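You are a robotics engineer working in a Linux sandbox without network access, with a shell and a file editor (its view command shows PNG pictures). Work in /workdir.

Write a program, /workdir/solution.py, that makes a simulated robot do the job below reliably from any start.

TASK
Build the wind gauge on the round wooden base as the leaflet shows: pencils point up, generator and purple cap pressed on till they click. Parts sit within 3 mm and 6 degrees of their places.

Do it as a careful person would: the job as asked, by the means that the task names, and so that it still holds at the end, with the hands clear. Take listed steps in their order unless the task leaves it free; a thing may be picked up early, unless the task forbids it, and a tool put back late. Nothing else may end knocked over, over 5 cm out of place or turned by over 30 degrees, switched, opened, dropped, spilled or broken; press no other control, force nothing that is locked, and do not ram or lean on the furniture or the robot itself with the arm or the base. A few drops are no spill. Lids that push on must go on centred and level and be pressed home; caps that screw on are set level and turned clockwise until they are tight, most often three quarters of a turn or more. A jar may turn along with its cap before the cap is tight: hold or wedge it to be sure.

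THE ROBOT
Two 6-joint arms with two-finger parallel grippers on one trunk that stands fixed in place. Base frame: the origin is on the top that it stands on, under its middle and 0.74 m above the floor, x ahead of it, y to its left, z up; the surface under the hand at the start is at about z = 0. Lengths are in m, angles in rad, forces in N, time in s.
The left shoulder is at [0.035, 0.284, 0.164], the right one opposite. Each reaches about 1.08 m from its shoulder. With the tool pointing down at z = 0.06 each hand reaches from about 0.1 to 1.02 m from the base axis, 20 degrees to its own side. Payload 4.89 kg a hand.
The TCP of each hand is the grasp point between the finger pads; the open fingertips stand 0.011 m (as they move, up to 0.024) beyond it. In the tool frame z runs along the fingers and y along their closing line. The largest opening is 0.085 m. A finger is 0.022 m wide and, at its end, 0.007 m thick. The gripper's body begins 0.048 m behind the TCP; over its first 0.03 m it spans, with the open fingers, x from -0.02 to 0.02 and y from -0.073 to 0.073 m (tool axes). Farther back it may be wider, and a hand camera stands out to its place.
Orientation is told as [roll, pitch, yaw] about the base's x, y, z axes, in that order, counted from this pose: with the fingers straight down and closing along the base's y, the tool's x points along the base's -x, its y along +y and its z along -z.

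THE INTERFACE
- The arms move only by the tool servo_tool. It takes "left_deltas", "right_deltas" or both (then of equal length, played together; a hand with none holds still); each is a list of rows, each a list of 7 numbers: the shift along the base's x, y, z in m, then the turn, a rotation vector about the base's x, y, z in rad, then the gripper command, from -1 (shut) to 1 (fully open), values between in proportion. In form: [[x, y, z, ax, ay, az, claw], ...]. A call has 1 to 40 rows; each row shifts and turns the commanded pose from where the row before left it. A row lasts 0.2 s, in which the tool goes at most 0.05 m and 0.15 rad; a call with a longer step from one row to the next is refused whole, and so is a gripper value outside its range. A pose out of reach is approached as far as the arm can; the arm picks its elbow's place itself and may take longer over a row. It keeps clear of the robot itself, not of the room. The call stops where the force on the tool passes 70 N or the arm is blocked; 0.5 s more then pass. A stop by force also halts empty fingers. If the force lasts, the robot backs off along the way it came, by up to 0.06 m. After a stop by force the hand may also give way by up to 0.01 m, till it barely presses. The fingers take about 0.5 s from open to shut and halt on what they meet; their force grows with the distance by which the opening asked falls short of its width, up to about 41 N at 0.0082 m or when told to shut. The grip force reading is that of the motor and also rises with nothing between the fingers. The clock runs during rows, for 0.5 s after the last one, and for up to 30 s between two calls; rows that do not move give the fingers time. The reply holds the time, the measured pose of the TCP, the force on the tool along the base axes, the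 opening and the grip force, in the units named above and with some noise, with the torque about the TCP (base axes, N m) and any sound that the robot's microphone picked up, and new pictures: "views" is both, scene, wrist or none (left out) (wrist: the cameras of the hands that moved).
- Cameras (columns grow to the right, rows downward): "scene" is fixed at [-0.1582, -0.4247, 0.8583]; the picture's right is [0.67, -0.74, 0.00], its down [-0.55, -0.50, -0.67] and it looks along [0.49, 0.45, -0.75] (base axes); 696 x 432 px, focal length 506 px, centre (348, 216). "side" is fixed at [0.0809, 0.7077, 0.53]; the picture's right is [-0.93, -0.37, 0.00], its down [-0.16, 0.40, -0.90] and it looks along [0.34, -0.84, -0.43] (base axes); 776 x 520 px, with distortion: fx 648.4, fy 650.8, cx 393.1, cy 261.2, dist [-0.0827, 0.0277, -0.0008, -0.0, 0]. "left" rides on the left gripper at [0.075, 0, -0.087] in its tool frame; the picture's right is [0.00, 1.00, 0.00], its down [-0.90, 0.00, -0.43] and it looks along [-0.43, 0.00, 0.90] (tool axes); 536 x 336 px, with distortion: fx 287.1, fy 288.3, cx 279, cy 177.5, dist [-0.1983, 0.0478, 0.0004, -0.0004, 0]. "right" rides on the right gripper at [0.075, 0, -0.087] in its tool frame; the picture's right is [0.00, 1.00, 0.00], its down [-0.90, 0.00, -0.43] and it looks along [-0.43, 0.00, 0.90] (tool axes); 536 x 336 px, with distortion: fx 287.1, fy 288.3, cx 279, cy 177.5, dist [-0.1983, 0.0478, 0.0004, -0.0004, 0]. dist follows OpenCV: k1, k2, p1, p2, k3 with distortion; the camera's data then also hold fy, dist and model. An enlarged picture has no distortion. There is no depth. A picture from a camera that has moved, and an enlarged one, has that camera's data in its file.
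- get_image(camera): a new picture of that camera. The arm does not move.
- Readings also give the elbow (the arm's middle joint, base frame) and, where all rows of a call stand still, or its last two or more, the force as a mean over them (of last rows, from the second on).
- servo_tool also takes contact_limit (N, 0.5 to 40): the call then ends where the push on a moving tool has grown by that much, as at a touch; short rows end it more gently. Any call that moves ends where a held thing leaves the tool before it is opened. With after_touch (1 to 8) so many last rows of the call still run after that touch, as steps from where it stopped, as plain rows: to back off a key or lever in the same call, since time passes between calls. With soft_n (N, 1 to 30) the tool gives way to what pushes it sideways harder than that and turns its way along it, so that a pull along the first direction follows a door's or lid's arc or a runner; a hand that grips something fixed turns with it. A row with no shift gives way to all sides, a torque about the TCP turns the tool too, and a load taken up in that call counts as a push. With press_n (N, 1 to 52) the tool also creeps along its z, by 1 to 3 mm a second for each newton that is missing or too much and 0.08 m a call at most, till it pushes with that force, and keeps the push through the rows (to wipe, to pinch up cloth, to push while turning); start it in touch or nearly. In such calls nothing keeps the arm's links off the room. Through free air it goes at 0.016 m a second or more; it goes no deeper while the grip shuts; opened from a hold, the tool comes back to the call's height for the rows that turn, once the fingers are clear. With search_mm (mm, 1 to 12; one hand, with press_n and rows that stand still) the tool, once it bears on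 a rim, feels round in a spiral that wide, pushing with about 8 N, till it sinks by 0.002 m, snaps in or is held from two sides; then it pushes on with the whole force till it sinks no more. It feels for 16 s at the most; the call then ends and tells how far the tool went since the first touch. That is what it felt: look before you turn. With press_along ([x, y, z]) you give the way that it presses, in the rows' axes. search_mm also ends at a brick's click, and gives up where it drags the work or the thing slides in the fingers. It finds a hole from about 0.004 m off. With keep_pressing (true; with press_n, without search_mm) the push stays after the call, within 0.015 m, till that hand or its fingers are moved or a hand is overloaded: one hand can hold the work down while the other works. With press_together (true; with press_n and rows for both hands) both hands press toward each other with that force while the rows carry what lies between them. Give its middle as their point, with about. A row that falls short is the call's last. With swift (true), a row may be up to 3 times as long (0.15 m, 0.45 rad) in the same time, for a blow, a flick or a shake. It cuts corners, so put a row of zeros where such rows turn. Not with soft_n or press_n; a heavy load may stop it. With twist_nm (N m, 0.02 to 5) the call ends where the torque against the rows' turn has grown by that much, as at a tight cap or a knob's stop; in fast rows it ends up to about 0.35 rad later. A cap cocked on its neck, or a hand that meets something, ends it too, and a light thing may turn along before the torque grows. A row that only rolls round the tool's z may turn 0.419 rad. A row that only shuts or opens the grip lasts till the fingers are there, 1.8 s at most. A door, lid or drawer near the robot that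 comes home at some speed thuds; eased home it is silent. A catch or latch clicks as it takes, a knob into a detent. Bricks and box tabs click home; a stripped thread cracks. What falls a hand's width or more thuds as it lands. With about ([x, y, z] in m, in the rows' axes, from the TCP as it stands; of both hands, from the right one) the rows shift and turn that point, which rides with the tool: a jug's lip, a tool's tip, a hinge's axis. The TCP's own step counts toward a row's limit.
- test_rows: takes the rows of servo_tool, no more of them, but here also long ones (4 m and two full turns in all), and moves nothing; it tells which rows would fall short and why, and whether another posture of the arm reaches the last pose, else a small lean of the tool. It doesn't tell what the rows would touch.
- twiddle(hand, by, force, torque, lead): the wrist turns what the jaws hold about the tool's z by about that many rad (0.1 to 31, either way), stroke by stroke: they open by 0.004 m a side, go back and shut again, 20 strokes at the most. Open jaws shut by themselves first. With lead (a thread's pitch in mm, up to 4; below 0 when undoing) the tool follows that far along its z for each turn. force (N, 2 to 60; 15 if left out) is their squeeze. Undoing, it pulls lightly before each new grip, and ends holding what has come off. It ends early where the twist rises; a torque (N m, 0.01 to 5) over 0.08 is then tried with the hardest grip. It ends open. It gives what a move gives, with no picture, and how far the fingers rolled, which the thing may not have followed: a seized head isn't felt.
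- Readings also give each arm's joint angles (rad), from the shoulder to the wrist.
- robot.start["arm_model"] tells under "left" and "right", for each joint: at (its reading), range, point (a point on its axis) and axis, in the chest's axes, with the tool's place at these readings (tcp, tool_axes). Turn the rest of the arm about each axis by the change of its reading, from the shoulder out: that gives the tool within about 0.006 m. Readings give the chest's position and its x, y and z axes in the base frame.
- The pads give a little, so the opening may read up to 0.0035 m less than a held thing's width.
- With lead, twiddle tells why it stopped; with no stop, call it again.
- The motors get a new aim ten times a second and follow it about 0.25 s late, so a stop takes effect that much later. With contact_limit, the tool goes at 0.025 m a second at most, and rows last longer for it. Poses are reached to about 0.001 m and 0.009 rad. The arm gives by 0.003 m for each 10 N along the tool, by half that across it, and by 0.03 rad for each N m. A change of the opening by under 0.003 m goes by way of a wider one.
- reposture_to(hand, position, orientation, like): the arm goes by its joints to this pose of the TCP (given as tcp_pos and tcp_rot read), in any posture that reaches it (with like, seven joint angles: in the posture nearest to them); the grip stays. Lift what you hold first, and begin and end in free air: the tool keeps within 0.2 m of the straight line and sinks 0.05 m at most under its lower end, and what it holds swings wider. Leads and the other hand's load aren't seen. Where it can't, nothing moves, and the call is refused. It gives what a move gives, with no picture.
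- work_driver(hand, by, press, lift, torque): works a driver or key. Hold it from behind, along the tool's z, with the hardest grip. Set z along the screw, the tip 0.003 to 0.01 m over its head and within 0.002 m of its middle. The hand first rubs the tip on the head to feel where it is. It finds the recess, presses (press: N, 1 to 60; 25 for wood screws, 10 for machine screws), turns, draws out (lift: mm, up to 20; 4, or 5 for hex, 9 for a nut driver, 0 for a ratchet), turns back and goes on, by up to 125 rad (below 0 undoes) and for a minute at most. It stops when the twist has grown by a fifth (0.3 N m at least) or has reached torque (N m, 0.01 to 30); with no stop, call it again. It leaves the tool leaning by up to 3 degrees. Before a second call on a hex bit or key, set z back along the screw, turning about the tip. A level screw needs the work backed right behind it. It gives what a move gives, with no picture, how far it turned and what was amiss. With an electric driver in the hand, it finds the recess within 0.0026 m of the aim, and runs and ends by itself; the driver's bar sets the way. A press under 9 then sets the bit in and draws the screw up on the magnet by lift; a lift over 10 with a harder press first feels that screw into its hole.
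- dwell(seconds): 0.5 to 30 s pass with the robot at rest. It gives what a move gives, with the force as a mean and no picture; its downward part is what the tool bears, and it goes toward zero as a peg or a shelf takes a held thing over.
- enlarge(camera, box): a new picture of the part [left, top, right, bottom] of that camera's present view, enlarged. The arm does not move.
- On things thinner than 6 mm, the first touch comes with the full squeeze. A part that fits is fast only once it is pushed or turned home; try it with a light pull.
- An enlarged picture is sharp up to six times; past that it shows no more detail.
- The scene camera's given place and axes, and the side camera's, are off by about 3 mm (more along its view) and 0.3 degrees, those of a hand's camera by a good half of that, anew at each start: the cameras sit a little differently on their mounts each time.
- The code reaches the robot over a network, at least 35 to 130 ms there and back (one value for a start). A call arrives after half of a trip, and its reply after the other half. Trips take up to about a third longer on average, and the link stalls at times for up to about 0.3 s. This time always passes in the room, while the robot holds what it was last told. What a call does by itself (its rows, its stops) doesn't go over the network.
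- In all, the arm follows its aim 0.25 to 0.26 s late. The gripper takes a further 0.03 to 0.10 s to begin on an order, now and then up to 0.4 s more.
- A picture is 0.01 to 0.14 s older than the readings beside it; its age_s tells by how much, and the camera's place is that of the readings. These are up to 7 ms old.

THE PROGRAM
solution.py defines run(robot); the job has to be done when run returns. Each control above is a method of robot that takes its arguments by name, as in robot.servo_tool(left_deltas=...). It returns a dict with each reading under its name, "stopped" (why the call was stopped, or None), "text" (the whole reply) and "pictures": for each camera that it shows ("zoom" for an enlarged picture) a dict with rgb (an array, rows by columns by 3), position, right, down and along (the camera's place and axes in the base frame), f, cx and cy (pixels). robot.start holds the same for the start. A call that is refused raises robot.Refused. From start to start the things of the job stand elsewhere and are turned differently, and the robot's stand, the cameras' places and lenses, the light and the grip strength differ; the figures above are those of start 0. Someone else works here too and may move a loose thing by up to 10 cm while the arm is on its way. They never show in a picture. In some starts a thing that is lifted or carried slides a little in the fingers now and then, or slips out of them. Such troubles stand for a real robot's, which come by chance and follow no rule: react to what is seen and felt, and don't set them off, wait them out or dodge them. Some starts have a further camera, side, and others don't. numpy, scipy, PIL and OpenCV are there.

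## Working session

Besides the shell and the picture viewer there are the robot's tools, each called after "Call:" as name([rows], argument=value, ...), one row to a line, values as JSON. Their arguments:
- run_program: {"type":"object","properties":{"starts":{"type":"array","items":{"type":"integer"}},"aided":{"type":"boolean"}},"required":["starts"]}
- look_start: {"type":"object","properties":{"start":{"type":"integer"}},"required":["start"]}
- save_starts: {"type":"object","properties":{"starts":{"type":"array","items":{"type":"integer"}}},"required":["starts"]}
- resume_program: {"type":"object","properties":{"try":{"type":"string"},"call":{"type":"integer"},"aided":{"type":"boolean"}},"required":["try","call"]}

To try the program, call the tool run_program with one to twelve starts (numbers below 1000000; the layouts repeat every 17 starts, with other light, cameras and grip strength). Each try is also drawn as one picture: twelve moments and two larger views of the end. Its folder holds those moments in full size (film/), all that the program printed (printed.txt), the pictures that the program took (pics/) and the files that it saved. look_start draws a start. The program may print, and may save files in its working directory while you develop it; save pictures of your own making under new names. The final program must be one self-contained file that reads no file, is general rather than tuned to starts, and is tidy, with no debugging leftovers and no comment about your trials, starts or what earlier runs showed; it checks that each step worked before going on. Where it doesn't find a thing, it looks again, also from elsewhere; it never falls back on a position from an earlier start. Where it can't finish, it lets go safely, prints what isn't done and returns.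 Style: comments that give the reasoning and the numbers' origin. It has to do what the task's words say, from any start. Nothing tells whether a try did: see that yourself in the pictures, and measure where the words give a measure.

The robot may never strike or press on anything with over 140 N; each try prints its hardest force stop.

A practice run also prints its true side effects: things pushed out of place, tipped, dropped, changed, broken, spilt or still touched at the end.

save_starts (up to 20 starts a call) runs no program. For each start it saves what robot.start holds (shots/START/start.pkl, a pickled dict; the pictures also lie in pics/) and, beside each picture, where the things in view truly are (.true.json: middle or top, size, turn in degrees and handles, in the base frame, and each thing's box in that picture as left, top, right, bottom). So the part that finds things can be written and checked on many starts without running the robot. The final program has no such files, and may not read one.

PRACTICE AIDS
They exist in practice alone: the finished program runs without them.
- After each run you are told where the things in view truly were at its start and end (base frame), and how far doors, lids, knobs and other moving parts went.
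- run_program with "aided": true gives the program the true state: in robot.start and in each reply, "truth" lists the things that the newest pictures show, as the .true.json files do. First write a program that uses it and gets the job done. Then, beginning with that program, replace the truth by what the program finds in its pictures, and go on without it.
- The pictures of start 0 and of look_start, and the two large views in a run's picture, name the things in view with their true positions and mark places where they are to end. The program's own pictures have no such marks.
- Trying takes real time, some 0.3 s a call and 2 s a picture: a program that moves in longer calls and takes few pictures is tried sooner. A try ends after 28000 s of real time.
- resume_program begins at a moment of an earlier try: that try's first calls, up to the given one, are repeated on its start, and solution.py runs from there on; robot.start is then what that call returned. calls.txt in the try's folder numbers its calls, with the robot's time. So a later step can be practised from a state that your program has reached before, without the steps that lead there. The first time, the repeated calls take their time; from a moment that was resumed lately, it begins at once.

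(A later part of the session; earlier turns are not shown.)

```bash
cd /workdir; cat src/50_rig.py
```

```text
# --------------------------------------------------------------------------------------------
# Moving the arms

def other(hand):
    return HANDS[hand == "left"]


def line(start, end, step=0.01):
    """Poses along the straight way from start to end, without the start."""
    way = difference(start, end)
    count = int(np.ceil(max(length(way[:3]) / step, length(way[3:]) / (4 * step), 1e-6)))
    return [moved(start, way * i / count) for i in range(1, count + 1)]


class Rig:
    """Both arms with their readings, their paths through the room and their cameras."""
    MARGIN = 0.02  # kept on the way, since the arms lag and cut corners
    LEAST = 0.004  # kept where they stop
    IDLE_OPENING = 0.044  # the widest that the balls round a hand take in

    def __init__(self, robot, world):
        self.robot, self.world, self.reading = robot, world, robot.start
        self.arms = {hand: Arm(robot.start, hand) for hand in HANDS}
        self.claws = dict.fromkeys(HANDS, 2 * self.IDLE_OPENING / FULL_OPENING - 1)
        self.loads = dict.fromkeys(HANDS)  # (thing, its pose in the tool frame)
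        self.mounts = {hand: inverse(self.pose(hand)) @ camera_frame(robot.start["pictures"][hand])
                       for hand in HANDS}
        self.mount_errors = {hand: np.eye(4) for hand in HANDS}
        self.clicks = 0  # heard so far
        self.random = np.random.default_rng(0)

    # Readings

    def pose(self, hand):
        axes = Rotation.from_euler("xyz", self.reading[hand + "_tcp_rot"]).as_matrix()
        return frame(axes @ TOOL_DOWN, self.reading[hand + "_tcp_pos"])

    def posture(self, hand):
        return np.delete(self.reading[hand + "_joint angles"], 2)

    def opening(self, hand):
        return self.reading[hand + "_opening"]

    def outline(self, hand):
        """What of an arm can hide things: its hand's pose and opening, and the balls round its links."""
        centres, radii = self.arms[hand].balls(self.posture(hand))
        return self.pose(hand), self.opening(hand), centres[0, Arm.LINKS], radii[Arm.LINKS]

    def listen(self, reply):
        self.clicks += "snap" in str(reply.get("heard"))
        return reply

    def note(self, reading):
        """Keep a reading; what the hands hold goes along with them."""
        self.reading = self.listen(reading)
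        for hand, load in self.loads.items():
            if load:
                load[0].pose = self.pose(hand) @ load[1]

    def rest(self):
        self.note(self.robot.dwell(seconds=0.5))

    def check_load(self, hand):
        """Fingers that shut all the way have lost their part: the thinnest hold is 4 mm wide."""
        if self.loads[hand] and self.opening(hand) < 1.5 * MM:
            (part, _), self.loads[hand] = self.loads[hand], None
            if not self.loads[other(hand)]:
                self.world.forget(part)
            raise Setback(f"the {part.kind.name} slipped out of the {hand} hand")

    # Plain moves

    def play(self, hand, poses, pause=0, **options):
        """Take a hand through the poses, a row for each. Tells why it stopped early, if it did."""
        poses = [self.pose(hand), *poses]
        steps = [difference(*pair) for pair in zip(poses, poses[1:])] + [np.zeros(6)] * pause
        rows = [[*map(float, step), self.claws[hand]] for step in steps]
        for first in range(0, len(rows), 40):
            self.note(self.robot.servo_tool(**{hand + "_deltas": rows[first:first + 40]}, **options))
            self.check_load(hand)
            if self.reading["stopped"] or "out of reach" in self.reading["text"]:
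                return self.reading["stopped"] or "out of reach"
        return None

    def glide(self, hand, pose, step=0.01, wait=0, **options):
        """A straight move, by so much a row, after some rows at rest.

        With soft_n the arm lands within 0.3 mm, against 1 mm without; at 30 N it never gives way.
        """
        now = self.pose(hand)
        return self.play(hand, [now] * wait + line(now, pose, step), pause=1, soft_n=30, **options)

    def feel_to(self, hand, pose, step=0.004, wait=0):
        """A slow straight move that ends at a touch. Tells whether it got there."""
        return not self.glide(hand, pose, step, wait, contact_limit=5)

    def trim(self, hand, pose, way, point, tolerance):
        """Bring a hand onto the line through a pose, until a point that rides with it is within tolerance.

        Rows that press land within 0.1 mm sideways; at 1 N the hand creeps on by 0.3 mm a row.
        """
        for _ in range(3):
            now = self.pose(hand)
            miss = carry(now @ inverse(pose), point) - point
            if length(np.cross(miss, way)) < tolerance and length(difference(now, pose)[3:]) < 0.6 * DEG:
                break
            self.play(hand, line(now, moved(pose, way * (miss @ way))), pause=1,
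                      press_n=1, press_along=list(map(float, way)))

    def press(self, hand, way, force, most):
        """Push along a way with a force until the hand sinks no more, or has sunk by the most."""
        start, sunk = self.pose(hand)[:3, 3], [-1.0, 0.0]
        while sunk[-2] + 0.3 * MM < sunk[-1] < most:
            stopped = self.play(hand, [], pause=6, press_n=force, press_along=list(map(float, way)))
            sunk.append(most if stopped else (self.pose(hand)[:3, 3] - start) @ way)

    def withdraw(self, hand, way, least=0.02):
        """Move straight along a way, at least so far, until the arm is in the clear."""
        poses = [moved(self.pose(hand), way * (least + more)) for more in np.arange(8) * 0.015]
        gaps = self.clearance(hand, self.arms[hand].joints(poses), self.obstacles(), self.posture(other(hand)))
        return self.glide(hand, poses[np.argmax(np.minimum(gaps, 3 * self.LEAST))])

    def order_fingers(self, hand, opening):
        """Set the opening that the next rows ask for."""
        self.claws[hand] = float(np.clip(2 * opening / FULL_OPENING - 1, -1, 1))

    def set_fingers(self, hand, opening):
        self.order_fingers(hand, opening)
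        self.play(hand, [], pause=3)

    # Clearance

    def balls(self, hand, postures):
        """The balls round an arm and round what it holds."""
        centres, radii = self.arms[hand].bulk(postures)
        if not self.loads[hand]:
            return centres, radii
        thing, held = self.loads[hand]
        middles = self.arms[hand].tool(postures) @ np.r_[carry(held, thing.shape.middle), 1]
        return (np.concatenate([centres, middles[:, None, :3]], 1),
                np.r_[radii, length(thing.shape.half)])

    def obstacles(self, without=()):
        held = [load[0] for load in self.loads.values() if load]
        return Boxes(self.world.boxes([*held, *without]))

    def clearance(self, hand, postures, obstacles, beside=None, at_work=False):
        """For each posture, the least gap to the room, the arm itself and the other arm.

        Unless postures of the other arm are given beside, only its base counts. A hand at work
        is checked against the room more finely elsewhere.
        """
        postures = np.reshape(postures, (-1, 6))
        gaps = np.full(len(postures), -1.0)
        valid = ~np.isnan(postures[:, 0])
        if valid.any():
            centres, radii = self.balls(hand, postures[valid])
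            bare = len(Arm.BULK)
            own = self.arms[hand].own_clearance(centres[:, :bare], radii[:bare])
            # The shoulder has no choice but to swing a few millimetres over the bench's things.
            far, reach = centres[:, Arm.COLUMN.stop:], radii[Arm.COLUMN.stop:]
            room = np.minimum(obstacles.distance(far), far[..., 2] - MAT_TOP) - reach
            room[:, :Arm.SHOULDER_BALLS] += 2 * self.MARGIN
            if at_work:
                room = room[:, :bare + Arm.HAND.start - Arm.COLUMN.stop]
            near, sizes = self.balls(other(hand), self.posture(other(hand)) if beside is None else beside)
            part = Arm.COLUMN if beside is None else slice(None)
            between = ball_gap((centres, radii), pooled(near[:, part], sizes[part]))
            gaps[valid] = np.min([own, room.min(1), between], 0)
        return gaps

    def standoffs(self, hand, ways, obstacles):
        """For each way, given as poses back from a hold: the first that is in the clear, and a cost."""
        postures = self.arms[hand].joints(ways).reshape(*ways.shape[:2], 6)
        costs, found = self.strain(postures[:, 0]), np.full(len(ways), -1)
        least = self.clearance(hand, postures[:, 0], obstacles, at_work=True)
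        for index in range(1, ways.shape[1]):
            smooth = np.abs(postures[:, index] - postures[:, 0]).max(1) < 1
            open_ = np.flatnonzero((found < 0) & (least > self.LEAST) & smooth)
            found[open_[self.clearance(hand, postures[open_, index], obstacles) > 2 * self.LEAST]] = index - 1
        return found, np.where(found >= 0, costs + 0.1 * found + 0.008 / np.maximum(least, 1e-6), np.inf)

    @staticmethod
    def strain(postures):
        """A cost that grows as the joints near their limits."""
        spare = np.minimum(postures - Arm.LIMITS[:, 0], Arm.LIMITS[:, 1] - postures)
        return np.nan_to_num(np.sum(0.02 / (spare + 0.01), -1), nan=np.inf)

    def sight_gap(self, hand, postures, sights, part=slice(None)):
        """For each posture, how far an arm keeps from the lines of sight (eye, spot)."""
        if not len(sights):
            return np.ones(len(postures))
        points = np.concatenate([np.linspace(eye, spot, 10)[2:] for eye, spot in sights])
        centres, radii = self.arms[hand].balls(postures)
        return ball_gap((centres[:, part], radii[part]), (points[None], np.zeros(len(points))))

    # Paths

    def sweep(self, hand, start, end):
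        """Postures on the straight way between two, and how far the hand has gone at each."""
        postures = np.linspace(start, end, int(np.abs(end - start).max() / 0.04) + 2)
        centres = self.arms[hand].balls(postures)[0]
        return postures, np.r_[0, np.cumsum(length(np.diff(centres, axis=0)).max(1))]

    def route(self, hand, start, goal, beside):
        """A clear path as a list of postures, or None: the shortest way through a cloud of stops."""
        arm, obstacles = self.arms[hand], self.obstacles()
        if self.clearance(hand, goal, obstacles, beside, at_work=True)[0] < 0:
            return None
        ends = self.clearance(hand, [start, goal], obstacles, beside)
        stops = []
        for rise, pose in itertools.product((0.04, 0.08, 0.14, 0.2), arm.tool([start, goal])):
            stops += [arm.joints(shift(z=rise) @ pose)[0], arm.joints(pose @ shift(z=-rise))[0]]
        scatter = self.random.normal(0, (0.35, 0.25, 0.25, 0.3, 0.25, 0.3), (90, 6))
        stops = np.r_[stops, np.clip(np.linspace(start, goal, 90) + scatter, *Arm.LIMITS.T),
                      self.retreats(hand, start)[:6], self.retreats(hand, goal)[:6]]
        stops = np.r_[[start, goal], stops[self.clearance(hand, stops, obstacles, beside) > self.MARGIN]]

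        @lru_cache(None)
        def clear(i, j):
            postures, gone = self.sweep(hand, stops[i], stops[j])
            needed = np.full(len(gone), self.MARGIN)
            if i == 0:  # a tight start or end may be left or neared by degrees
                needed = np.minimum(needed, ends[0] - 0.002 + 0.1 * gone)
            if j == 1:
                needed = np.minimum(needed, ends[1] - 0.002 + 0.1 * (gone[-1] - gone))
            return all(np.all(self.clearance(hand, postures[some], obstacles, beside) >= needed[some])
                       for some in (slice(1, None, 6), slice(None)))

        apart = length((stops[:, None] - stops) * (1, 1, 1, 0.5, 0.5, 0.25)) + 0.1
        while clear.cache_info().misses < 500:
            lengths, before = dijkstra(apart, indices=0, return_predecessors=True)
            if np.isinf(lengths[1]):
                break
            path = [1]
            while path[0]:
                path.insert(0, before[path[0]])
            legs = list(zip(path, path[1:]))
            blocked = next((leg for leg in (legs[0], legs[-1], *legs) if not clear(*leg)), None)
            if blocked is None:
                return stops[path]
            apart[blocked] = apart[blocked[::-1]] = 0  # which stands for no link
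        return None

    def follow(self, hand, path):
        """Drive along a path of postures, at up to 0.03 m and 0.12 rad a row."""
        arm, poses = self.arms[hand], []
        for start, end in zip(path, path[1:]):
            fine = arm.tool(np.linspace(start, end, 41))
            steps = np.array([difference(*pair) for pair in zip(fine, fine[1:])])
            rows = np.r_[0, np.cumsum(np.max([length(steps[:, :3]) / 0.03, length(steps[:, 3:]) / 0.12,
                                              np.full(40, np.abs(end - start).max() / 40 / 0.13)], 0))]
            # Easing into each corner keeps the lagging arm on the path.
            marks = np.r_[np.linspace(0, max(rows[-1] - 0.4, 0), int(rows[-1]) + 2)[1:], rows[-1]]
            shares = np.interp(marks, rows, np.linspace(0, 1, 41))
            poses += list(arm.tool(start + shares[:, None] * (end - start)))
        stopped = self.play(hand, poses, pause=2)
        miss = difference(self.pose(hand), poses[-1])
        if length(miss[:3]) > 0.012 or length(miss[3:]) > 0.06:
            raise Setback(f"the {hand} arm fell short of its goal: {stopped}")

    def retreats(self, hand, now):
        """Postures with the hand well above the bench and pointing down, nearest to a given one first."""
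        bends = (-0.6, 2.25), (-0.55, 1.85), (-0.15, 1.85), (-0.75, 1.6)
        postures = np.array([(pan, lift, elbow, lift + elbow, np.pi / 2, now[5])
                             for pan in np.arange(-150, 76, 15) * DEG for lift, elbow in bends])
        postures = postures[self.clearance(hand, postures, self.obstacles()) > self.MARGIN]
        return postures[np.argsort(length((postures - now) * (1, 1, 1, 0.3, 0.3, 0)))]

    def aside(self, hand, busy, sights=()):
        """A posture that leaves room for the other arm's postures and its lines of sight, or None."""
        postures = np.r_[[self.posture(hand)], self.retreats(hand, self.posture(hand))]
        gaps = ball_gap(self.balls(hand, postures), pooled(*self.balls(other(hand), busy)))
        in_sight = self.sight_gap(hand, postures, sights) < 0.005
        for fit in (gaps > 1.5 * self.MARGIN) & ~in_sight, gaps > 1.5 * self.MARGIN, gaps > self.LEAST:
            if fit.any():
                return postures[np.argmax(fit)]
        return None

    def travel(self, goals, still=None):
        """Take both arms to their goal postures, one after the other. Tells whether there is a way."""
        orders = [[(hand, goals[hand]) for hand in order] for order in (list(goals), list(goals)[::-1])]
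        for (first, goal), then in list(orders):  # or one steps back while the other passes
            step_back = self.aside(first, self.sweep(then[0], self.posture(then[0]), then[1])[0][::4])
            if step_back is not None and first != still:
                orders.append([(first, step_back), then, (first, goal)])
        for order in orders:
            now, paths = {hand: self.posture(hand) for hand in HANDS}, []
            for hand, goal in order:
                if np.abs(goal - now[hand]).max() > 0.004:
                    paths.append((hand, self.route(hand, now[hand], goal, now[other(hand)])))
                    if paths[-1][1] is None:
                        break
                    now[hand] = goal
            else:
                for hand, path in paths:
                    self.follow(hand, path)
                return True
        return False

    def try_to_go(self, hand, pose, later):
        """Take a hand to a pose, with the other arm out of the way of that and of the later poses."""
        postures = self.arms[hand].joints([pose, *later])
        aside = None if np.isnan(postures).any() else self.aside(other(hand), postures)
        return aside is not None and self.travel({other(hand): aside, hand: postures[0]})

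    def go(self, hand, pose, later=()):
        if not self.try_to_go(hand, pose, later):
            raise Setback(f"there is no clear way for the {hand} hand")

    def make_room(self, hand, poses):
        """Take the other arm aside, should it be in the way of a hand's poses."""
        idle, postures = other(hand), self.arms[hand].joints(poses)
        if not self.clearance(idle, self.posture(idle), self.obstacles(), postures)[0] > self.LEAST:
            self.go(hand, self.pose(hand), poses)

    # Cameras

    def aim(self, hand, spot, way, distance, roll):
        """The tool pose whose camera sees the spot from that way, above the open fingers' tips."""
        sight = self.mounts[hand][:3, :3] @ unit([0, -0.22, 1])
        axes = swing(-Z, -way) @ turn(Z, roll) @ swing(TOOL_DOWN @ sight, -Z) @ frame(TOOL_DOWN)
        return shift(*(spot + distance * way)) @ axes @ shift(*-self.mounts[hand][:3, 3])

    def snap(self, hand, points=None):
        """An enlarged picture that takes in the points as far as the camera sees them, or all it sees."""
        lens = self.robot.start["pictures"][hand]
        low, high = np.zeros(2), np.array(lens["rgb"].shape[1::-1])
        if points is not None:
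            pixels = lens_pixels(lens, carry(inverse(self.pose(hand) @ self.mounts[hand]), points))
            first, last = np.clip([pixels.min(0), pixels.max(0)], 0, high)
            half = np.maximum((last - first) / 2, high / 12)  # six times is the sharpest
            middle = np.clip((first + last) / 2, half, high - half)
            low, high = middle - half, middle + half
        reply = self.listen(self.robot.enlarge(camera=hand, box=[round(v) for v in (*low, *high)]))
        return View(reply["pictures"]["zoom"], hand, self.mounts[hand], self.mount_errors[hand], list(map(self.outline, HANDS)))
```

```bash
cd /workdir; cat src/55_grips.py
```

```text
# --------------------------------------------------------------------------------------------
# Planning grips

TIP_GAP = 1.2 * MM  # left ahead of the fingertips; the arms stop within half of that
# How wide the fingers open on each side, what they keep from other things sideways, and its cost.
ALLOWANCES = ((4 * MM, 3 * MM, 0.0), (2 * MM, 1.2 * MM, 1.5))
STANDOFFS = np.array([0.04, 0.06, 0.09, 0.13])


@lru_cache(None)
def swept_boxes(shut, open_):
    """The lower and upper corners of boxes that hold the hand at two openings and between."""
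    middles, halves = np.moveaxis([gripper_boxes(shut), gripper_boxes(open_)], 1, 0)
    return (middles - halves).min(0), (middles + halves).max(0)


def room_ahead(points, shut, open_, margin):
    """How far along its z a tool can come before it meets one of the points, given in its axes."""
    low, high = swept_boxes(shut, open_)
    x, y = points[:, 0], np.abs(points[:, 1])
    near = (x > low[:, 0].min() - margin) & (x < high[:, 0].max() + margin) & (y < high[:, 1].max() + margin)
    x, y, z = x[near], y[near], points[near, 2]
    return min(z.min(initial=1.0, where=(x > x0 - margin) & (x < x1 + margin) & (y > y0 - margin) & (y < y1 + margin)) - z1
               for (x0, y0, _), (x1, y1, z1) in zip(low, high)) - TIP_GAP


class Grip:
    """A line along which a hand comes at a pinch. Its depth is the TCP's place on that line."""

    def __init__(self, kind, pinch, axes, offset):
        self.kind, self.pinch, self.width = kind, pinch, pinch.width
        self.axes, self.line = axes, axes @ shift(offset)
        spots = carry(inverse(self.line) @ pinch.pose, pinch.spots)
        self.spots = spots[np.abs(spots[:, 0]) < 10.5 * MM, ::2] - (0, tip_reach(self.width))
        # At least 8 mm of the pad lies on the part, to allow for a slide; over 25 gains nothing.
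        first, last = self.spots[:, 1].min(initial=1), self.spots[:, 1].max(initial=-1)
        self.ideal = np.clip(last + 0.5 * MM, first + 8 * MM, first + 25 * MM)
        self.least_cost = self.cost(self.ideal)

    def cost(self, depth):
        """Grows as the pads' hold gets shorter, shallower or less central."""
        held = self.spots[self.spots[:, 1] < depth]
        if len(held) < 2:
            return np.inf
        extent, bite = length(np.ptp(held, axis=0)), depth - held[:, 1].min()
        if extent < 3 * MM or bite < 1.8 * MM:
            return np.inf
        return (self.pinch.cost + (6 * MM / extent) ** 2 + (2.5 * MM / bite) ** 2
                + (held[:, 0].mean() / (10 * MM)) ** 2)

    @cached_property
    def deepest(self):
        """The best depth that the part itself leaves room for."""
        points = carry(inverse(self.line), self.kind.shape.points)
        return min(self.ideal, room_ahead(points, self.width + 3 * MM, self.width + 8 * MM, 1 * MM))


@lru_cache(None)
def grips_of(kind):
    """The grips on a part, in steps of 15 degrees round each pinch and of 4 mm across it."""
    grips = []
    for pinch, tilt, side in itertools.product(kind.pinches, np.arange(-165, 181, 15) * DEG, (0, np.pi)):
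        mirrored = kind.sides % 2 == 0 and abs(pinch.pose[2, 1]) < 0.5 and not pinch.pose[:2, 3].any()
        if tilt >= 0 or not mirrored:  # else half a turn of the part gives the same grip
            axes = pinch.pose @ turn(Y, tilt) @ turn(Z, side)
            grips += [Grip(kind, pinch, axes, offset) for offset in np.arange(-8, 9) * 4 * MM]
    return [grip for grip in grips if grip.least_cost < 6]


@dataclass
class Hold:
    """A hand on a part at a site: the part's pose, turned to suit the grip, and the way in."""
    hand: str
    grip: Grip
    part: np.ndarray
    depth: float
    gap: float
    standoff: float
    cost: float

    @property
    def in_part(self):
        return self.grip.line @ shift(z=self.depth)

    @property
    def tool(self):
        return self.part @ self.in_part

    @property
    def opening(self):
        return self.grip.width + 2 * self.gap


class Site:
    """A part's pose among its surroundings; tells how a hand can get at it there."""

    def __init__(self, rig, part, pose, lean_cost):
        self.rig, self.lean_cost = rig, lean_cost
        if part.kind.sides == ROUND and abs(pose[2, 2]) < 0.99:  # one pinch of a lying part is level
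            pose = pose @ turn(Z, heading(pose[2, :2]))
        self.poses = pose @ part.kind.symmetries
        self.points = rig.world.points_near(carry(pose, part.shape.middle), [part])
        self.obstacles = rig.obstacles([part])
        self.known = {}

    def leans(self, grip):
        """For each of the part's like poses, what the tool's lean from the vertical costs."""
        angles = np.arccos(np.clip(-self.poses[:, 2, :3] @ grip.axes[:3, 2], -1, 1))
        return np.where(angles < 92 * DEG, self.lean_cost * (angles / (45 * DEG)) ** 2, np.inf)

    def reaches(self, hand, grip):
        """The like poses at which the arm can take the grip, as (cost, pose, standoff), best first."""
        key = hand, id(grip.axes)
            leans = self.leans(grip)
            poses, leans = self.poses[np.isfinite(leans)], leans[np.isfinite(leans)]
            tools = poses @ grip.line @ shift(z=grip.ideal)
            ways = np.array([[tool @ shift(z=-back) for back in (0, *STANDOFFS)] for tool in tools])
            found = zip(leans, poses, *self.rig.standoffs(hand, ways, self.obstacles))
            self.known[key] = sorted(((lean + cost, pose, STANDOFFS[index]) for lean, pose, index, cost in found
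                                      if np.isfinite(cost)), key=lambda reach: reach[0])

    def holds(self, hand, grip):
        """The holds with that grip, each as deep as the surroundings allow."""
        key = hand, grip
            self.known[key], best = [], np.inf
            for cost, pose, standoff in self.reaches(hand, grip):
                if cost + grip.cost(grip.deepest) >= best:
                    break
                points = carry(inverse(pose @ grip.line), self.points)
                for gap, margin, extra in ALLOWANCES:
                    depth = min(grip.deepest, room_ahead(points, grip.width, grip.width + 2 * gap, margin))
                    if cost + extra + grip.cost(depth) < best:
                        best = cost + extra + grip.cost(depth)
                        self.known[key].append(Hold(hand, grip, pose, depth, gap, standoff, cost + extra))


def best_holds(kind, sites, hand, count, limit=np.inf):
    """The cheapest ways for a hand to have a part in one grip at all the sites.

    Each is its cost and a hold for each site.
    """
    found, bounds = [], []
    for grip in grips_of(kind):
        bounds.append((grip.least_cost + sum(site.leans(grip).min() for site in sites), grip))
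    for bound, grip in sorted(bounds, key=lambda entry: entry[0]):
        if bound >= (found[count - 1][0] if len(found) >= count else limit):
            break
        if all(site.reaches(hand, grip) for site in sites) and np.isfinite(grip.cost(grip.deepest)):
            choices = []
            for holds in itertools.product(*(site.holds(hand, grip) for site in sites)):
                depth = min(hold.depth for hold in holds)
                choices.append((grip.cost(depth) + sum(hold.cost for hold in holds),
                                [replace(hold, depth=depth) for hold in holds]))
            found += [choice for choice in sorted(choices, key=lambda choice: choice[0])[:1] if choice[0] < limit]
            found.sort(key=lambda choice: choice[0])
    return found[:count]


def passes(coming, staying):
    """Whether one hand can come to its hold on a part, or leave it, while the other has its own."""
    points = carry(inverse(coming.in_part) @ staying.in_part, gripper_points(staying.grip.width))
    return room_ahead(points, coming.grip.width, coming.opening, 4 * MM) > 3 * MM


def meeting(rig, part, giver, taker):
    """Where in the air two holds can be had at once, as (cost, giver, taker), or None."""
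    towards = giver.in_part[:3, 2] + taker.in_part[:3, 2] + 0.01 * Z
    hanging = swing(towards, -Z) @ shift(*-(giver.in_part[:3, 3] + taker.in_part[:3, 3]) / 2)
    poses = np.array([shift(*spot) @ turn(Z, yaw) @ hanging
                      for spot in rig.world.meeting_spots() for yaw in np.arange(18) * 20 * DEG])
    obstacles, costs, reaches = rig.obstacles([part]), np.zeros(len(poses)), []
    for hold in giver, taker:
        ways = poses[:, None] @ hold.in_part @ np.array([shift(z=-back) for back in (0, 0.1)])
        postures = rig.arms[hold.hand].joints(ways).reshape(len(poses), 2, 6)
        costs += rig.strain(postures[:, 0]) + 0 * postures[:, 1, 0]
        reaches.append(postures)
    for index in np.argsort(costs)[:np.isfinite(costs).sum()][:12]:
        gives, takes = (postures[index] for postures in reaches)
        gaps = [rig.clearance(giver.hand, gives, obstacles, takes[1]),
                rig.clearance(taker.hand, takes[0], obstacles, gives[1])]
        if np.concatenate(gaps).min() > 2 * rig.LEAST:
            return costs[index], *(replace(hold, part=poses[index], standoff=0.1) for hold in (giver, taker))
    return None


def plan_grips(rig, part, seat):
    """The holds that take a part to its seat: two of one hand, or two of each hand in turn."""
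    here, there = Site(rig, part, part.pose, 0.5), Site(rig, part, seat, 2.0)
    plans = [plan for hand in HANDS for plan in best_holds(part.kind, [here, there], hand, 1, 12)]
    handover_cost = 4.0
    limit = min([cost for cost, _ in plans], default=np.inf) - handover_cost
    pairs = []
    for hand in HANDS if limit > 0 else ():
        takes = best_holds(part.kind, [there], other(hand), 40, limit)
        gives = best_holds(part.kind, [here], hand, 120, limit) if takes else []
        pairs += [(first + second, give, take) for first, (give,) in gives for second, (take,) in takes]
    tries = 0
    for cost, give, take in sorted(pairs, key=lambda pair: pair[0]):
        if tries > 60 or cost + handover_cost > min([cost for cost, _ in plans], default=np.inf):
            break
        if passes(take, give) and passes(give, take):
            tries += 1
            found = meeting(rig, part, give, take)
            if found:
                plans.append((cost + handover_cost + found[0], [give, *found[1:], take]))
    return min(plans, key=lambda plan: plan[0], default=(np.inf, None))


def landing(part, held, opening):
    """How a held part is best laid down: a cost, and the tool's pose when it lies at the origin.

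    It should come down low and level, so as not to topple, and as upright as may be.
    """
    middle = carry(held, part.shape.middle)
    points = np.r_[part.shape.hull @ held[:3, :3].T + middle, gripper_points(opening)]
    leans = np.arange(-54, 55, 3) * DEG
    tools = np.array([frame(TOOL_DOWN) @ turn(Y, lean) @ shift(*-middle) for lean in leans])
    heights = -np.min(tools[:, 2, :3] @ points.T + tools[:, 2, 3:], 1)
    poses = tools @ held
    costs = 200 * heights + 8 * np.abs(slant(poses)) + leans ** 2
    if not part.kind.reversible:
        costs += 8 * np.maximum(-poses[:, 2, 2], 0)
    best = np.argmin(costs)
    return costs[best], shift(z=heights[best]) @ tools[best]


def plan_stopover(rig, part):
    """A good hold in which a part can be taken up to be laid down in the open, or None."""
    here = Site(rig, part, part.pose, 0.5)
    holds = [(cost + landing(part, inverse(hold.in_part), hold.grip.width)[0], hold)
             for hand in HANDS for cost, (hold,) in best_holds(part.kind, [here], hand, 200, 5)]
    return min(holds, key=lambda entry: entry[0], default=(0, None))[1]


PUSH = 0.04  # takes a part clear of what it leans on


def plan_push(rig, part):
    """How shut fingers can push a part into the open: the hand, its first pose and its shift; or None."""
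    points, obstacles = part.points(), rig.obstacles([part])
    around = rig.world.points_near(part.middle, [part])

    def dislike(way):
        passed = points + np.linspace(0, PUSH, 6)[1:, None, None] * way
        blocked = sum(thing.shape.holds(carry(inverse(thing.pose), passed)).mean()
                      for thing in rig.world.near(part.middle, 0.1, [part]))
        blocked += np.mean(passed[..., 2] < rig.world.floor(passed) - MM)
        return 30 * blocked - 100 * np.minimum(obstacles.distance(passed[-1]), 0.025).mean()

    options = []
    for way in sorted((slanted(90, bearing) for bearing in range(0, 360, 15)), key=dislike)[:8]:
        along, across = (points - part.middle) @ way, (points - part.middle) @ np.cross(Z, way)
        for aside, roll in itertools.product(np.arange(-4, 5) * 3 * MM, np.arange(4) * 90 * DEG):
            # Shut, the fingers span 22 by 28 mm, and 14 mm at their very tips.
            behind = along[np.abs(across - aside) < 0.017].min() - 0.017
            start = (shift(*part.middle) @ turn(Z, heading(way)) @ shift(behind, aside)
                     @ frame(TOOL_DOWN) @ turn(Z, roll))
            start = start @ shift(z=min(room_ahead(carry(inverse(start), around - gone * way), 0, 0, 2 * MM)
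                                        for gone in np.linspace(0, PUSH + 0.01, 4)))
            bite = points[np.abs(across - aside) < 6 * MM, 2].max(initial=0) - start[2, 3] + tip_reach(0)
            for hand in HANDS if bite > 3 * MM else ():
                ways = np.array([[start @ shift(z=-back) for back in (0, *STANDOFFS)]])
                cost = dislike(way) + 4 * MM / bite + abs(aside) / 0.01 + rig.standoffs(hand, ways, obstacles)[1][0]
                options += [(cost, hand, start, (PUSH + 0.01) * way)] if np.isfinite(cost) else []
    return min(options, key=lambda option: option[0])[1:] if options else None
```

```bash
cd /workdir; cat src/60_eyes.py
```

```text
# --------------------------------------------------------------------------------------------
# Looking

def ways_at(*tilts):
    return [slanted(tilt, bearing) for tilt in tilts for bearing in range(0, 360 if tilt else 1, 30)]


class Eyes:
    """Takes the hand cameras to where they see best, and measures things in their pictures."""

    def __init__(self, rig):
        self.rig, self.world = rig, rig.world
        self.recent = []  # the wide pictures of the present search
        self.blanks = []  # spots that caught the eye, but where no part was found

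    def face(self, spot, ways, distances, dislike, hands=HANDS, busy=None):
        """Bring a camera to see a spot from one of the ways, and return its hand.

        dislike(way, camera pose) is a cost. If the other arm is busy, it stays where it is, and
        room is left for the postures that it is to take.
        """
        rig, options = self.rig, []
        choices = list(itertools.product(ways, distances, np.arange(8) * 45 * DEG))
        obstacles = rig.obstacles()
        for hand in hands:
            tools = np.array([rig.aim(hand, spot, *choice) for choice in choices])
            postures = rig.arms[hand].joints(tools)
            gaps = rig.clearance(hand, postures, obstacles, busy)
            for index in np.flatnonzero(gaps > rig.MARGIN):
                posture, camera = postures[index], tools[index] @ rig.mounts[hand]
                effort = length((posture - rig.posture(hand)) * (1, 1, 1, 0.5, 0.5, 0.25))
                options.append((0.5 * effort + rig.strain(posture) + dislike(choices[index][0], camera),
                                hand, posture, [(camera[:3, 3], spot)]))
        for _, hand, posture, sights in sorted(options, key=lambda option: option[0])[:30]:
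            blocked = rig.sight_gap(hand, [posture], sights, Arm.INNER)[0] < 0
            still = None if busy is None else other(hand)
            aside = rig.posture(still) if still else rig.aside(other(hand), [posture], sights)
            with suppress(Setback):
                if aside is not None and not blocked and rig.travel({other(hand): aside, hand: posture}, still):
                    rig.rest()
                    return hand
        raise Setback("no camera can get a view of that spot")

    def close_up(self, things, seen_from, margin, zone=None, hands=HANDS, busy=None):
        """A picture of things (or of what of them is in a zone), from another way than the given views'."""
        points = np.concatenate([thing.points() for thing in things])
        normals = np.concatenate([thing.normals() for thing in things])
        if zone is not None:
            inside = length(points - zone[0]) < zone[1]
            points, normals = points[inside], normals[inside]
        spot, radius = (points.min(0) + points.max(0)) / 2, length(np.ptp(points, axis=0)) / 2
        some = slice(None, None, len(points) // 120 + 1)
        blockers = self.world.near(spot, 0.1)
        fixed = [self.rig.outline(hand) for hand in HANDS if hand not in hands]

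        @lru_cache(None)
        def dislike_way(*way):
            shown = in_sight((points + 0.5 * MM * normals)[some], spot + 0.2 * np.array(way), fixed, blockers)
            area = np.mean(shown * np.maximum(normals[some] @ way, 0))
            # Most edges stand upright, and those tell nothing new from the opposite side.
            alike = [4 * (sight @ way) ** 2 + 3 * (unit(np.cross(Z, sight)) @ unit(np.cross(Z, way))) ** 2
                     for sight in (unit(view.eye - spot) for view in seen_from)]
            return -3 * np.log(area + 0.01) + max(alike, default=0)

        def dislike(way, camera):
            return dislike_way(*way) + 6 * length(camera[:3, 3] - spot)

        hand = self.face(spot, ways_at(0, 30, 50, 68), (0.17, 0.22, 0.3), dislike, hands, busy)
        return self.rig.snap(hand, points_round(spot, 0.8 * radius + margin))

    def refit(self, thing, views, reach, firmness):
        """Correct a thing's pose by the views. Returns how well each of them bears it out."""
        blockers = self.world.near(thing.middle, 0.12, [thing])
        pose = fit(thing.shape, thing.pose, views, reach, firmness, blockers)
        thing.pose = thing.kind.aligned(pose, thing.pose)
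        return [each.mean() if len(each) > 10 else np.nan for each in support(thing.shape, pose, views, blockers)]

    # The base

    def start_pictures(self):
        """The start's pictures; and then, if more are wanted, those of the hands as they turn."""
        yield self.rig.robot.start["pictures"].values()
        for angle, hand in itertools.product((50, -100, 50), HANDS):
            self.rig.glide(hand, self.rig.pose(hand) @ turn(Z, angle * DEG), 0.025)
            yield self.rig.robot.get_image(camera=hand)["pictures"].values()

    def find_base(self):
        """Find the tower's base, and with it the room."""
        for pictures in self.start_pictures():
            for spot in base_sightings(pictures)[:3]:
                self.world.foot = spot
                with suppress(Setback):
                    view = self.rig.snap(self.face(spot, ways_at(0, 15), (0.38,), lambda *_: 0), points_round(spot, 0.09))
                    base = recognise(BASE, "wood", [view], spot, self.world)
                    # The leaflet shows the base with one socket ahead; only then do the stops fit it.
                    pose = BASE.aligned(base.pose, turn(Z, -90 * DEG))
                    base = Thing(BASE, shift(*pose[:2, 3], MAT_TOP) @ turn(Z, heading(pose[:3, 0])))
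                    if likeness(base, view, ()) > 0.25 and self.calibrate(base) > 0.55:
                        self.world.furnish(base)
                        return base
        raise Setback("the wooden base is nowhere to be seen")

    def calibrate(self, base):
        """Measure the base together with the errors of both cameras' mounts. Tells how well all agree."""
        spot, views = carry(base.pose, (0, 0, 0.025)), []
        self.world.foot = spot * (1, 1, 0)

        def alike(_, camera):
            return 3 * max([(np.trace(camera[:3, :3].T @ view.camera[:3, :3]) + 1) / 4
                            for view in views if view.hand == hand], default=0)

        # Near and far views part a camera's shift from its tilt; slanted ones tell its depth.
        for hand in HANDS:
            for tilts, distances in ((0, 15), (0.38,)), ((45,), (0.25, 0.29)), ((0, 15), (0.2, 0.23)), ((45,), (0.25, 0.29)):
                self.face(spot, ways_at(*tilts), distances, alike, [hand])
                views.append(self.rig.snap(hand, points_round(spot, 0.055)))
        base.pose, self.rig.mount_errors = calibrate(base.shape, base.pose, views)
        return min(each.mean() for each in support(base.shape, base.pose, views))

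    # The loose parts

    def update(self, part, views, likely):
        """Recognise a known part anew. Tells whether the views show it."""
        others = copy(self.world)
        others.things = [thing for thing in self.world.things if thing is not part]
        found = recognise(part.kind, part.colour, views, part.middle, others, [part.pose, *likely])
        part.pose, part.evidence = found.pose, found.evidence
        return not mean_of_known([likeness(part, view, others.near(part.middle, 0.1)) for view in views]) < 0.5

    def inspect(self, part):
        """Measure a loose part in two close-ups, which are returned, and make sure of what lies round it."""
        self.recent, views, earlier = [], [], part.pose
        for margin in 0.02, 0.01:
            views.insert(0, self.close_up([part], views, margin))
            if not self.update(part, views, [earlier] * (len(views) - 1)):
                self.world.forget(part)
                raise Setback(f"the {part.kind.name} is not where it was seen")
            self.review(views[0].hand, part.middle, part)
        return views

    def identify(self, hand, spot, colours, likely=()):
        """Enlarge a spot, and enter the part of one of the colours that shows there. Returns it, or None."""
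        world, radius = self.world, max(length(KIT[colour][0].shape.half) for colour in colours)
        zoom = self.rig.snap(hand, points_round(spot, 1.2 * radius + 0.015))
        others = [view for view in self.recent if view.shows(points_round(spot, 0.02)).all()
                  and angle_between(view.eye - spot, zoom.eye - spot) > 12 * DEG]
        views = [zoom, *sorted(others, key=lambda view: length(view.eye - spot))[:2]]
        if colours == ("yellow",):
            likely = [*likely, *(thing.pose for thing in world.near(spot, 0.06) if thing.kind is HOLDER)]
        found = [recognise(KIT[colour][0], colour, views, spot, world, likely) for colour in colours]
        for part in sorted(found, key=lambda part: -part.evidence):
            twins = [twin for twin in world.loose(part.colour)
                     if length(twin.middle - part.middle) < 1.8 * part.shape.half.min()]
            if twins:  # it was known already, but its pose left some of it unexplained
                self.update(twins[0], views, [part.pose])
                return twins[0]
            # The mat's lines and rim can pass for a grey part, with evidence of up to about 70.
            needed = 0 if part.colour not in GREYS else 40 if world.shortage(part.colour) > 0 else 75
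            if part.evidence > needed and likeness(part, zoom, world.near(spot, 0.1)) > 0.55:
                weakest = min(world.loose(part.colour), key=lambda each: each.evidence, default=part)
                if world.shortage(part.colour) <= 0 and weakest.evidence < needed:
                    world.things.remove(weakest)
                world.things.append(part)
                return part
        return None

    def review(self, hand, around=None, spare=None):
        """Bring what is known of the loose parts up to date with a wide picture, which is returned.

        This may be limited to the surroundings of a spot, and may spare a part.
        """
        world, view, tried = self.world, self.rig.snap(hand), []
        self.recent.append(view)

        def matters(spot):
            return in_field(view.camera, spot[None])[0] and (around is None or length(spot - around) < 0.13)

        def is_new(spot, colours):
            spots = tried + ([] if any(world.shortage(colour) > 0 for colour in colours) else self.blanks)
            return all(length(spot - each) > 0.012 for each in spots)

        for part in world.loose():
            if part is not spare and matters(part.middle):
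                if likeness(part, view, world.near(part.middle, 0.1, [part])) < 0.4:
                    world.forget(part)
                    self.identify(hand, part.middle, (part.colour,), [part.pose])
        while news := [stray for stray in strays(view, world) if matters(stray[0]) and is_new(*stray)]:
            tried.append(news[0][0])
            if not self.identify(hand, *news[0]):
                self.blanks.append(tried[-1])
        return view

    def scan(self, spots, until=lambda: False):
        """Review the bench from above, place by place, until all the spots have shown or all is well."""
        self.recent = []
        while len(spots) and not until():
            crowd = length(spots[:, None] - spots) < 0.11
            aimed = crowd[np.argmax(crowd.sum(1) + 30 * length(spots - spots.mean(0)))]
            middle = spots[aimed].mean(0)

            def uncovered(_, camera):  # by chance, a second scan looks from elsewhere
                return self.rig.random.random() / 2 - in_field(camera, spots).sum() / 30

            with suppress(Setback):
                view = self.review(self.face(middle, ways_at(0, 25), (0.34,), uncovered))
                spots = spots[~(view.shows(spots) & in_field(view.camera, spots))]
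            away = length(spots - middle)
            spots = spots[away > max(0.04, away.min(initial=1))]

    def search(self):
        """Look for the missing parts: round where they were seen last, then all over, twice."""
        world, spots = self.world, self.world.work_area()
        for colour, around in list(world.last_seen.items()):
            self.scan(spots[length((spots - around)[:, :2]) < 0.14], lambda: world.shortage(colour) <= 0)
        world.last_seen = {}
        for _ in range(2):
            self.scan(spots, lambda: max(map(world.shortage, KIT)) <= 0)


def mean_of_known(scores):
    return np.nan if np.isnan(scores).all() else np.nanmean(scores)


def in_field(camera, spots):
    """Which spots a hand camera sees well: clear of the picture's rim and fingers, and not too flatly."""
    local = carry(inverse(camera), spots)
    x, y = local[:, :2].T / np.maximum(local[:, 2], 0.01)
    return (np.abs(x) < 0.8) & (y > -0.48) & (y < 0.12) & (unit(camera[:3, 3] - spots)[:, 2] > 0.7)


def points_round(spot, radius):
    return spot + radius * np.r_[np.eye(3), -np.eye(3)]
```

```bash
cd /workdir; cat src/70_work.py src/80_run.py
```

```text
# --------------------------------------------------------------------------------------------
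# The work

HOVER = 0.014  # how far over the mouth of its seat a part is held while the hand takes aim


@dataclass(eq=False)
class Step:
    """One part's place, given in the frame of the part that carries it."""
    title: str
    colour: str
    carrier: "Step"
    place: np.ndarray
    travel: float  # from where the part begins to go in, down to its seat
    clicks: bool = False
    part: Thing = None  # once it is in place

    @property
    def kind(self):
        return KIT[self.colour][0]

    @property
    def seat(self):
        return self.carrier.part.pose @ self.place

    def miss(self, part):
        """How far a part is off its seat: sideways, in height and in angle."""
        off = inverse(self.seat) @ self.kind.aligned(part.pose, self.seat)
        return length(off[:2, 3]), off[2, 3], length(difference(np.eye(4), off)[3:])

    def is_met_by(self, part):
        """Whether a part sits in the seat, as far as its play lets it: a scoop sags by 4 degrees."""
        aside, height, angle = self.miss(part)
        return aside < 2.5 * MM and abs(height) < 1.8 * MM and angle < 7 * DEG


def leaflet_steps(base):
    """The leaflet's steps in their order. The heights follow from the parts' sizes."""
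    foot = Step("base", "wood", None, np.eye(4), 0, part=base)
    pencils = [Step(f"pencil {i + 1}", "yellow", foot, shift(*post * MM, 12 * MM), 20 * MM)
               for i, post in enumerate(POSTS)]
    sleeves = [Step(f"sleeve {i + 1}", "green", pencil, shift(z=20 * MM), 68 * MM)
               for i, pencil in enumerate(pencils)]
    deck = Step("deck", "blue", foot, shift(z=72 * MM), 28 * MM)
    generator = Step("generator", "metal", deck, shift(z=8 * MM), 12 * MM, clicks=True)
    hub = Step("hub", "orange", generator, shift(z=27.5 * MM), 35 * MM)
    scoops = [Step(f"scoop {i + 1}", "white" if i else "red", hub,
                   turn(Z, i * 90 * DEG) @ shift(8.3 * MM, 0, 10 * MM), 14 * MM) for i in range(4)]
    disc = Step("disc", "black", generator, shift(z=44.5 * MM), 18 * MM)
    cap = Step("cap", "purple", generator, shift(z=52.5 * MM), 10 * MM, clicks=True)
    return [*pencils, *sleeves, deck, generator, hub, *scoops, disc, cap]


class Builder:
    ATTEMPTS = 10  # at one piece of work

    def __init__(self, robot):
        self.world = World()
        self.rig = Rig(robot, self.world)
        self.eyes = Eyes(self.rig)
        self.steps = []
        # A picture that shows nothing of what is sought can make the arithmetic fail.
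        self.setbacks = Setback, robot.Refused, ValueError, cv2.error

    # Picking up

    def choose(self, step):
        """A loose part for the step, its close-ups, and the holds that take it to its seat.

        There are no holds if the part is in its seat already.
        """
        self.eyes.search()
        parts = sorted(self.world.loose(step.colour), key=lambda part: length(part.middle - step.seat[:3, 3]))
        for part in parts:
            views = self.eyes.inspect(part)
            if step.is_met_by(part):
                return part, views, []
            if holds := plan_grips(self.rig, part, step.seat)[1]:
                return part, views, holds
        if not parts:
            raise Setback(f"there is no {step.kind.name} to be seen")
        self.loosen(parts[-1], views)
        raise Setback(f"the {step.kind.name} had to be moved to get a grip on it")

    def loosen(self, part, views):
        """Make a part easier to get at: lay it down anew in the open, or push it out of its corner."""
        rig = self.rig
        if hold := plan_stopover(rig, part):
            self.pick(part, hold, views)
            self.put_down(hold.hand)
        elif push := plan_push(rig, part):
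            hand, start, way = push
            rig.order_fingers(hand, 0)
            rig.go(hand, shift(z=0.08) @ start, [start, moved(start, way)])
            if rig.feel_to(hand, start) and rig.feel_to(hand, moved(start, way), 0.002):
                part.pose = moved(part.pose, PUSH * unit(way))
            rig.glide(hand, moved(rig.pose(hand), -3 * MM * unit(way)))
            self.let_go(hand, 0)

    def close_on(self, part, hold):
        """Bring the open fingers round a part and shut them."""
        rig, hand = self.rig, hold.hand
        tool = part.kind.aligned(part.pose, hold.part) @ hold.in_part
        rig.order_fingers(hand, hold.opening)
        if rig.glide(hand, tool @ shift(z=-0.03), wait=2, contact_limit=5) or not rig.feel_to(hand, tool):
            rig.withdraw(hand, -tool[:3, 2])
            raise Setback(f"the fingers met something on the way to the {part.kind.name}")
        rig.trim(hand, tool, -tool[:3, 2], tool[:3, 3], 0.7 * MM)
        rig.set_fingers(hand, 0)
        if not max(hold.grip.width - 4 * MM, 2 * MM) < rig.opening(hand) < hold.grip.width + 2 * MM:
            self.let_go(hand, hold.opening)
            raise Setback(f"the fingers did not close on the {part.kind.name} as planned")
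        # The pads centre what they grip.
        held = inverse(rig.pose(hand)) @ part.kind.aligned(part.pose, hold.part)
        rig.loads[hand] = part, shift(y=-(held @ hold.grip.pinch.pose)[1, 3]) @ held

    def pick(self, part, hold, views):
        rig, hand = self.rig, hold.hand
        rig.go(hand, hold.tool @ shift(z=-hold.standoff), [hold.tool])
        rig.rest()
        last_look = rig.snap(hand, part.corners(0.006))
        if self.eyes.refit(part, [last_look, *views], 3 * MM, stiffness(2 * MM, 3 * DEG))[0] < 0.4:
            raise Setback(f"the {part.kind.name} has been moved")
        self.close_on(part, hold)
        rig.withdraw(hand, Z, 0.03)

    def let_go(self, hand, opening):
        self.rig.loads[hand] = None
        self.rig.set_fingers(hand, opening)
        self.rig.withdraw(hand, -self.rig.pose(hand)[:3, 2], 0.03)
        self.rig.order_fingers(hand, self.rig.IDLE_OPENING)

    def measure_held(self, hand, views):
        """Find how the part sits in the fingers now. Tells whether it shows there."""
        self.rig.rest()  # the fingers take a moment to shut after a slip
        self.rig.check_load(hand)
        part, tool = self.rig.loads[hand][0], self.rig.pose(hand)
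        # It can slide and turn between the pads, but hardly against them.
        firmness = stiffness((6 * MM, 0.5 * MM, 6 * MM), (DEG, 8 * DEG, DEG), tool[:3, :3])
        shows = mean_of_known(self.eyes.refit(part, views, 18 * MM, firmness)) > 0.55
        if shows:
            self.rig.loads[hand] = part, inverse(tool) @ part.pose
        part.pose = tool @ self.rig.loads[hand][1]
        return shows

    def both_views(self, part, margin):
        self.rig.rest()
        return [self.rig.snap(hand, part.corners(margin)) for hand in HANDS]

    def hand_over(self, part, give, take):
        rig = self.rig
        postures = {give.hand: rig.arms[give.hand].joints(give.part @ inverse(rig.loads[give.hand][1]))[0],
                    take.hand: rig.arms[take.hand].joints(take.tool @ shift(z=-take.standoff))[0]}
        if np.isnan(list(postures.values())).any() or not rig.travel(postures):
            raise Setback("the hands cannot meet")
        if not self.measure_held(give.hand, self.both_views(part, 0.012)):
            raise Setback(f"the {part.kind.name} does not show in the fingers")
        self.close_on(part, take)
        self.let_go(give.hand, give.opening)

    def put_down(self, hand):
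        """Lay what a hand holds on a free spot of the mat."""
        rig, (part, held) = self.rig, self.rig.loads[hand]
        points = np.r_[carry(held, part.shape.points), gripper_points(rig.opening(hand) + 0.012)][::10]
        tool = landing(part, held, rig.opening(hand))[1]
        tools = np.array([shift(*spot) @ turn(Z, yaw * DEG) @ tool
                          for spot in self.world.free_spots() for yaw in range(0, 360, 30)])
        postures, obstacles = rig.arms[hand].joints(tools), rig.obstacles()
        room = np.minimum(rig.clearance(hand, postures, obstacles, at_work=True), [
            obstacles.distance(carry(each, points)).min() for each in tools])
        for tool in tools[np.argsort(0.02 * rig.strain(postures) - np.minimum(room, 0.03))[:20]]:
            if rig.try_to_go(hand, shift(z=0.05 + part.radius) @ tool, [tool]):
                rig.feel_to(hand, shift(z=0.008) @ tool)
                rig.press(hand, -Z, 2, 0.03)
                self.let_go(hand, rig.opening(hand) + 0.012)
                return
        raise Setback(f"there is no place to lay the {part.kind.name} down")

    def free_hands(self):
        """Leave both hands empty and in the clear."""
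        rig = self.rig
        for hand in HANDS:
            if rig.clearance(hand, rig.posture(hand), rig.obstacles())[0] < rig.LEAST / 2:
                rig.withdraw(hand, Z)
        for hand in HANDS:
            if rig.loads[hand]:
                self.put_down(hand)
            rig.order_fingers(hand, rig.IDLE_OPENING)

    # Putting in place

    def over_seat(self, step, hand, like, height):
        """The tool's pose with its part at a height over the seat."""
        return moved(step.kind.aligned(step.seat, like), height * step.seat[:3, 2]) @ inverse(self.rig.loads[hand][1])

    def way_in_and_out(self, step, hand):
        """Tool poses on the way down to the seat, and on the way back from it."""
        poses = [self.over_seat(step, hand, self.rig.loads[hand][0].pose, height)
                 for height in np.linspace(step.travel + HOVER, 0, 3)]
        return poses + [poses[-1] @ shift(z=-0.06)]

    def bring(self, step, hold):
        """Carry the part to just over where it begins to go in."""
        rig, hand = self.rig, hold.hand
        poses = [self.over_seat(step, hand, hold.part, step.travel + more) for more in np.arange(1, 8) * HOVER]
        gaps = rig.clearance(hand, rig.arms[hand].joints(poses), rig.obstacles())
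        rig.go(hand, poses[np.argmax(np.minimum(gaps, 3 * rig.LEAST))], [poses[0]])
        if not rig.feel_to(hand, poses[0], 0.005):
            raise Setback(f"the {step.kind.name} met something over its place")

    def remeasure(self, step, views):
        """Measure a part of the tower anew; what it carries goes along with it."""
        before = step.part.pose
        turns = (0.5 * DEG, 0.5 * DEG, 5 * DEG if step.part.kind is HUB else 0.5 * DEG)  # the hub can spin
        self.eyes.refit(step.part, views, 2 * MM, stiffness((0.5 * MM, 0.5 * MM, 0.1 * MM), turns))
        for each in self.steps:
            if each.carrier is step and each.part:
                each.part.pose = step.part.pose @ inverse(before) @ each.part.pose

    def take_aim(self, step, hand):
        """Measure the held part and what carries it, both in the same pictures. Tells whether the part shows."""
        rig, (part, _) = self.rig, self.rig.loads[hand]
        carrier, mouth = step.carrier.part, carry(step.seat, (0, 0, step.travel))
        zone = (mouth + part.middle) / 2, length(mouth - part.middle) / 2 + max(part.radius, 0.02)
        rig.rest()
        views = [rig.snap(hand, np.r_[part.corners(0.008), points_round(mouth, 0.015)])]
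        busy = rig.arms[hand].joints([rig.pose(hand), *self.way_in_and_out(step, hand)])
        views.append(self.eyes.close_up([part, carrier], views, 0.008, zone, [other(hand)], busy[~np.isnan(busy[:, 0])]))
        if not self.measure_held(hand, views):
            return False
        self.remeasure(step.carrier, views)
        return True

    def insert(self, step, hand):
        """Lower the part into its seat, or else take it up again. Tells whether it is seated."""
        rig, (part, _) = self.rig, self.rig.loads[hand]
        down, clicks = -step.seat[:3, 2], rig.clicks

        def over(height):
            return self.over_seat(step, hand, part.pose, height)

        rig.make_room(hand, self.way_in_and_out(step, hand))
        rig.feel_to(hand, over(step.travel + 4 * MM))
        rig.trim(hand, over(0), down, carry(step.seat, (0, 0, step.travel)), 0.25 * MM)
        if step.travel > 0.025:
            rig.feel_to(hand, over(3 * MM), 0.003)
        # The force rises by steps, each only after a look has shown that the part is in line.
        for force in (4, 10, 18, 28, 40) if step.clicks else (4, 8, 14):
            rig.press(hand, down, force, step.miss(part)[1] + 3 * MM)
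            if rig.clicks == clicks or not step.clicks:
                self.measure_held(hand, self.both_views(part, 0.01))
            if rig.clicks > clicks and step.clicks:
                rig.press(hand, down, max(force, 15), 2 * MM)  # right home
                return True
            aside, height, angle = step.miss(part)
            if aside > 2 * MM or angle > 7 * DEG or not -2.5 * MM < height < step.travel * (1.2 if force < 14 else 0.5):
                break
            if not step.clicks and (step.is_met_by(part) or force == 14):
                return True
        rig.glide(hand, moved(rig.pose(hand), down * (height - step.travel - 1.5 * HOVER)), 0.004)
        return False

    def check(self, step, part):
        """Measure a part that the hand has left in its seat."""
        views = self.both_views(part, 0.012)
        self.remeasure(step.carrier, views)
        shows = mean_of_known(self.eyes.refit(part, views, 5 * MM, stiffness(3 * MM, 3 * DEG))) > 0.55
        if step.clicks and not (shows and step.is_met_by(part)):
            part.pose = step.seat  # it was heard to click, and a pull would take the tower apart
        elif not (shows and step.is_met_by(part)):
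            raise Setback(f"the {part.kind.name} does not show in its place")

    def attempt(self, step):
        self.free_hands()
        part, views, holds = self.choose(step)
        if holds:
            self.pick(part, holds[0], views)
            if len(holds) > 2:
                self.hand_over(part, *holds[1:3])
            hand = holds[-1].hand
            self.bring(step, holds[-1])
            if not any(self.take_aim(step, hand) and self.insert(step, hand) for _ in range(3)):
                raise Setback(f"the {part.kind.name} does not go in")
            self.let_go(hand, holds[-1].opening)
            self.check(step, part)
        part.pose, part.loose, step.part = part.kind.aligned(part.pose, step.seat), False, part

    # The whole job

    def survey(self):
        self.steps = leaflet_steps(self.eyes.find_base())
        self.eyes.scan(self.world.work_area())
        self.eyes.search()
        self.world.unseen = []

    def persist(self, title, work, *arguments):
        """Try a piece of work until it is done. Tells whether it is."""
        for _ in range(self.ATTEMPTS):
            try:
                work(*arguments)
                return True
            except self.setbacks as setback:
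                print(f"{title}: {setback}")
        return False

    def stand_back(self):
        """Leave the hands empty and well above the bench."""
        rig = self.rig
        self.free_hands()
        for hand in HANDS:
            if not any(rig.travel({hand: posture, other(hand): rig.posture(other(hand))})
                       for posture in rig.retreats(hand, rig.posture(hand))[:5]):
                rig.withdraw(hand, Z)


def run(robot):
    builder = Builder(robot)
    if not builder.persist("survey", builder.survey):
        print("Nothing is done: the wooden base was not found.")
        return
    for step in builder.steps:
        if not builder.persist(step.title, builder.attempt, step):
            break
    builder.persist("standing back", builder.stand_back)
    left = [step.title for step in builder.steps if not step.part]
    print(f"Not done: {', '.join(left)}." if left else "The wind gauge is built.")
```

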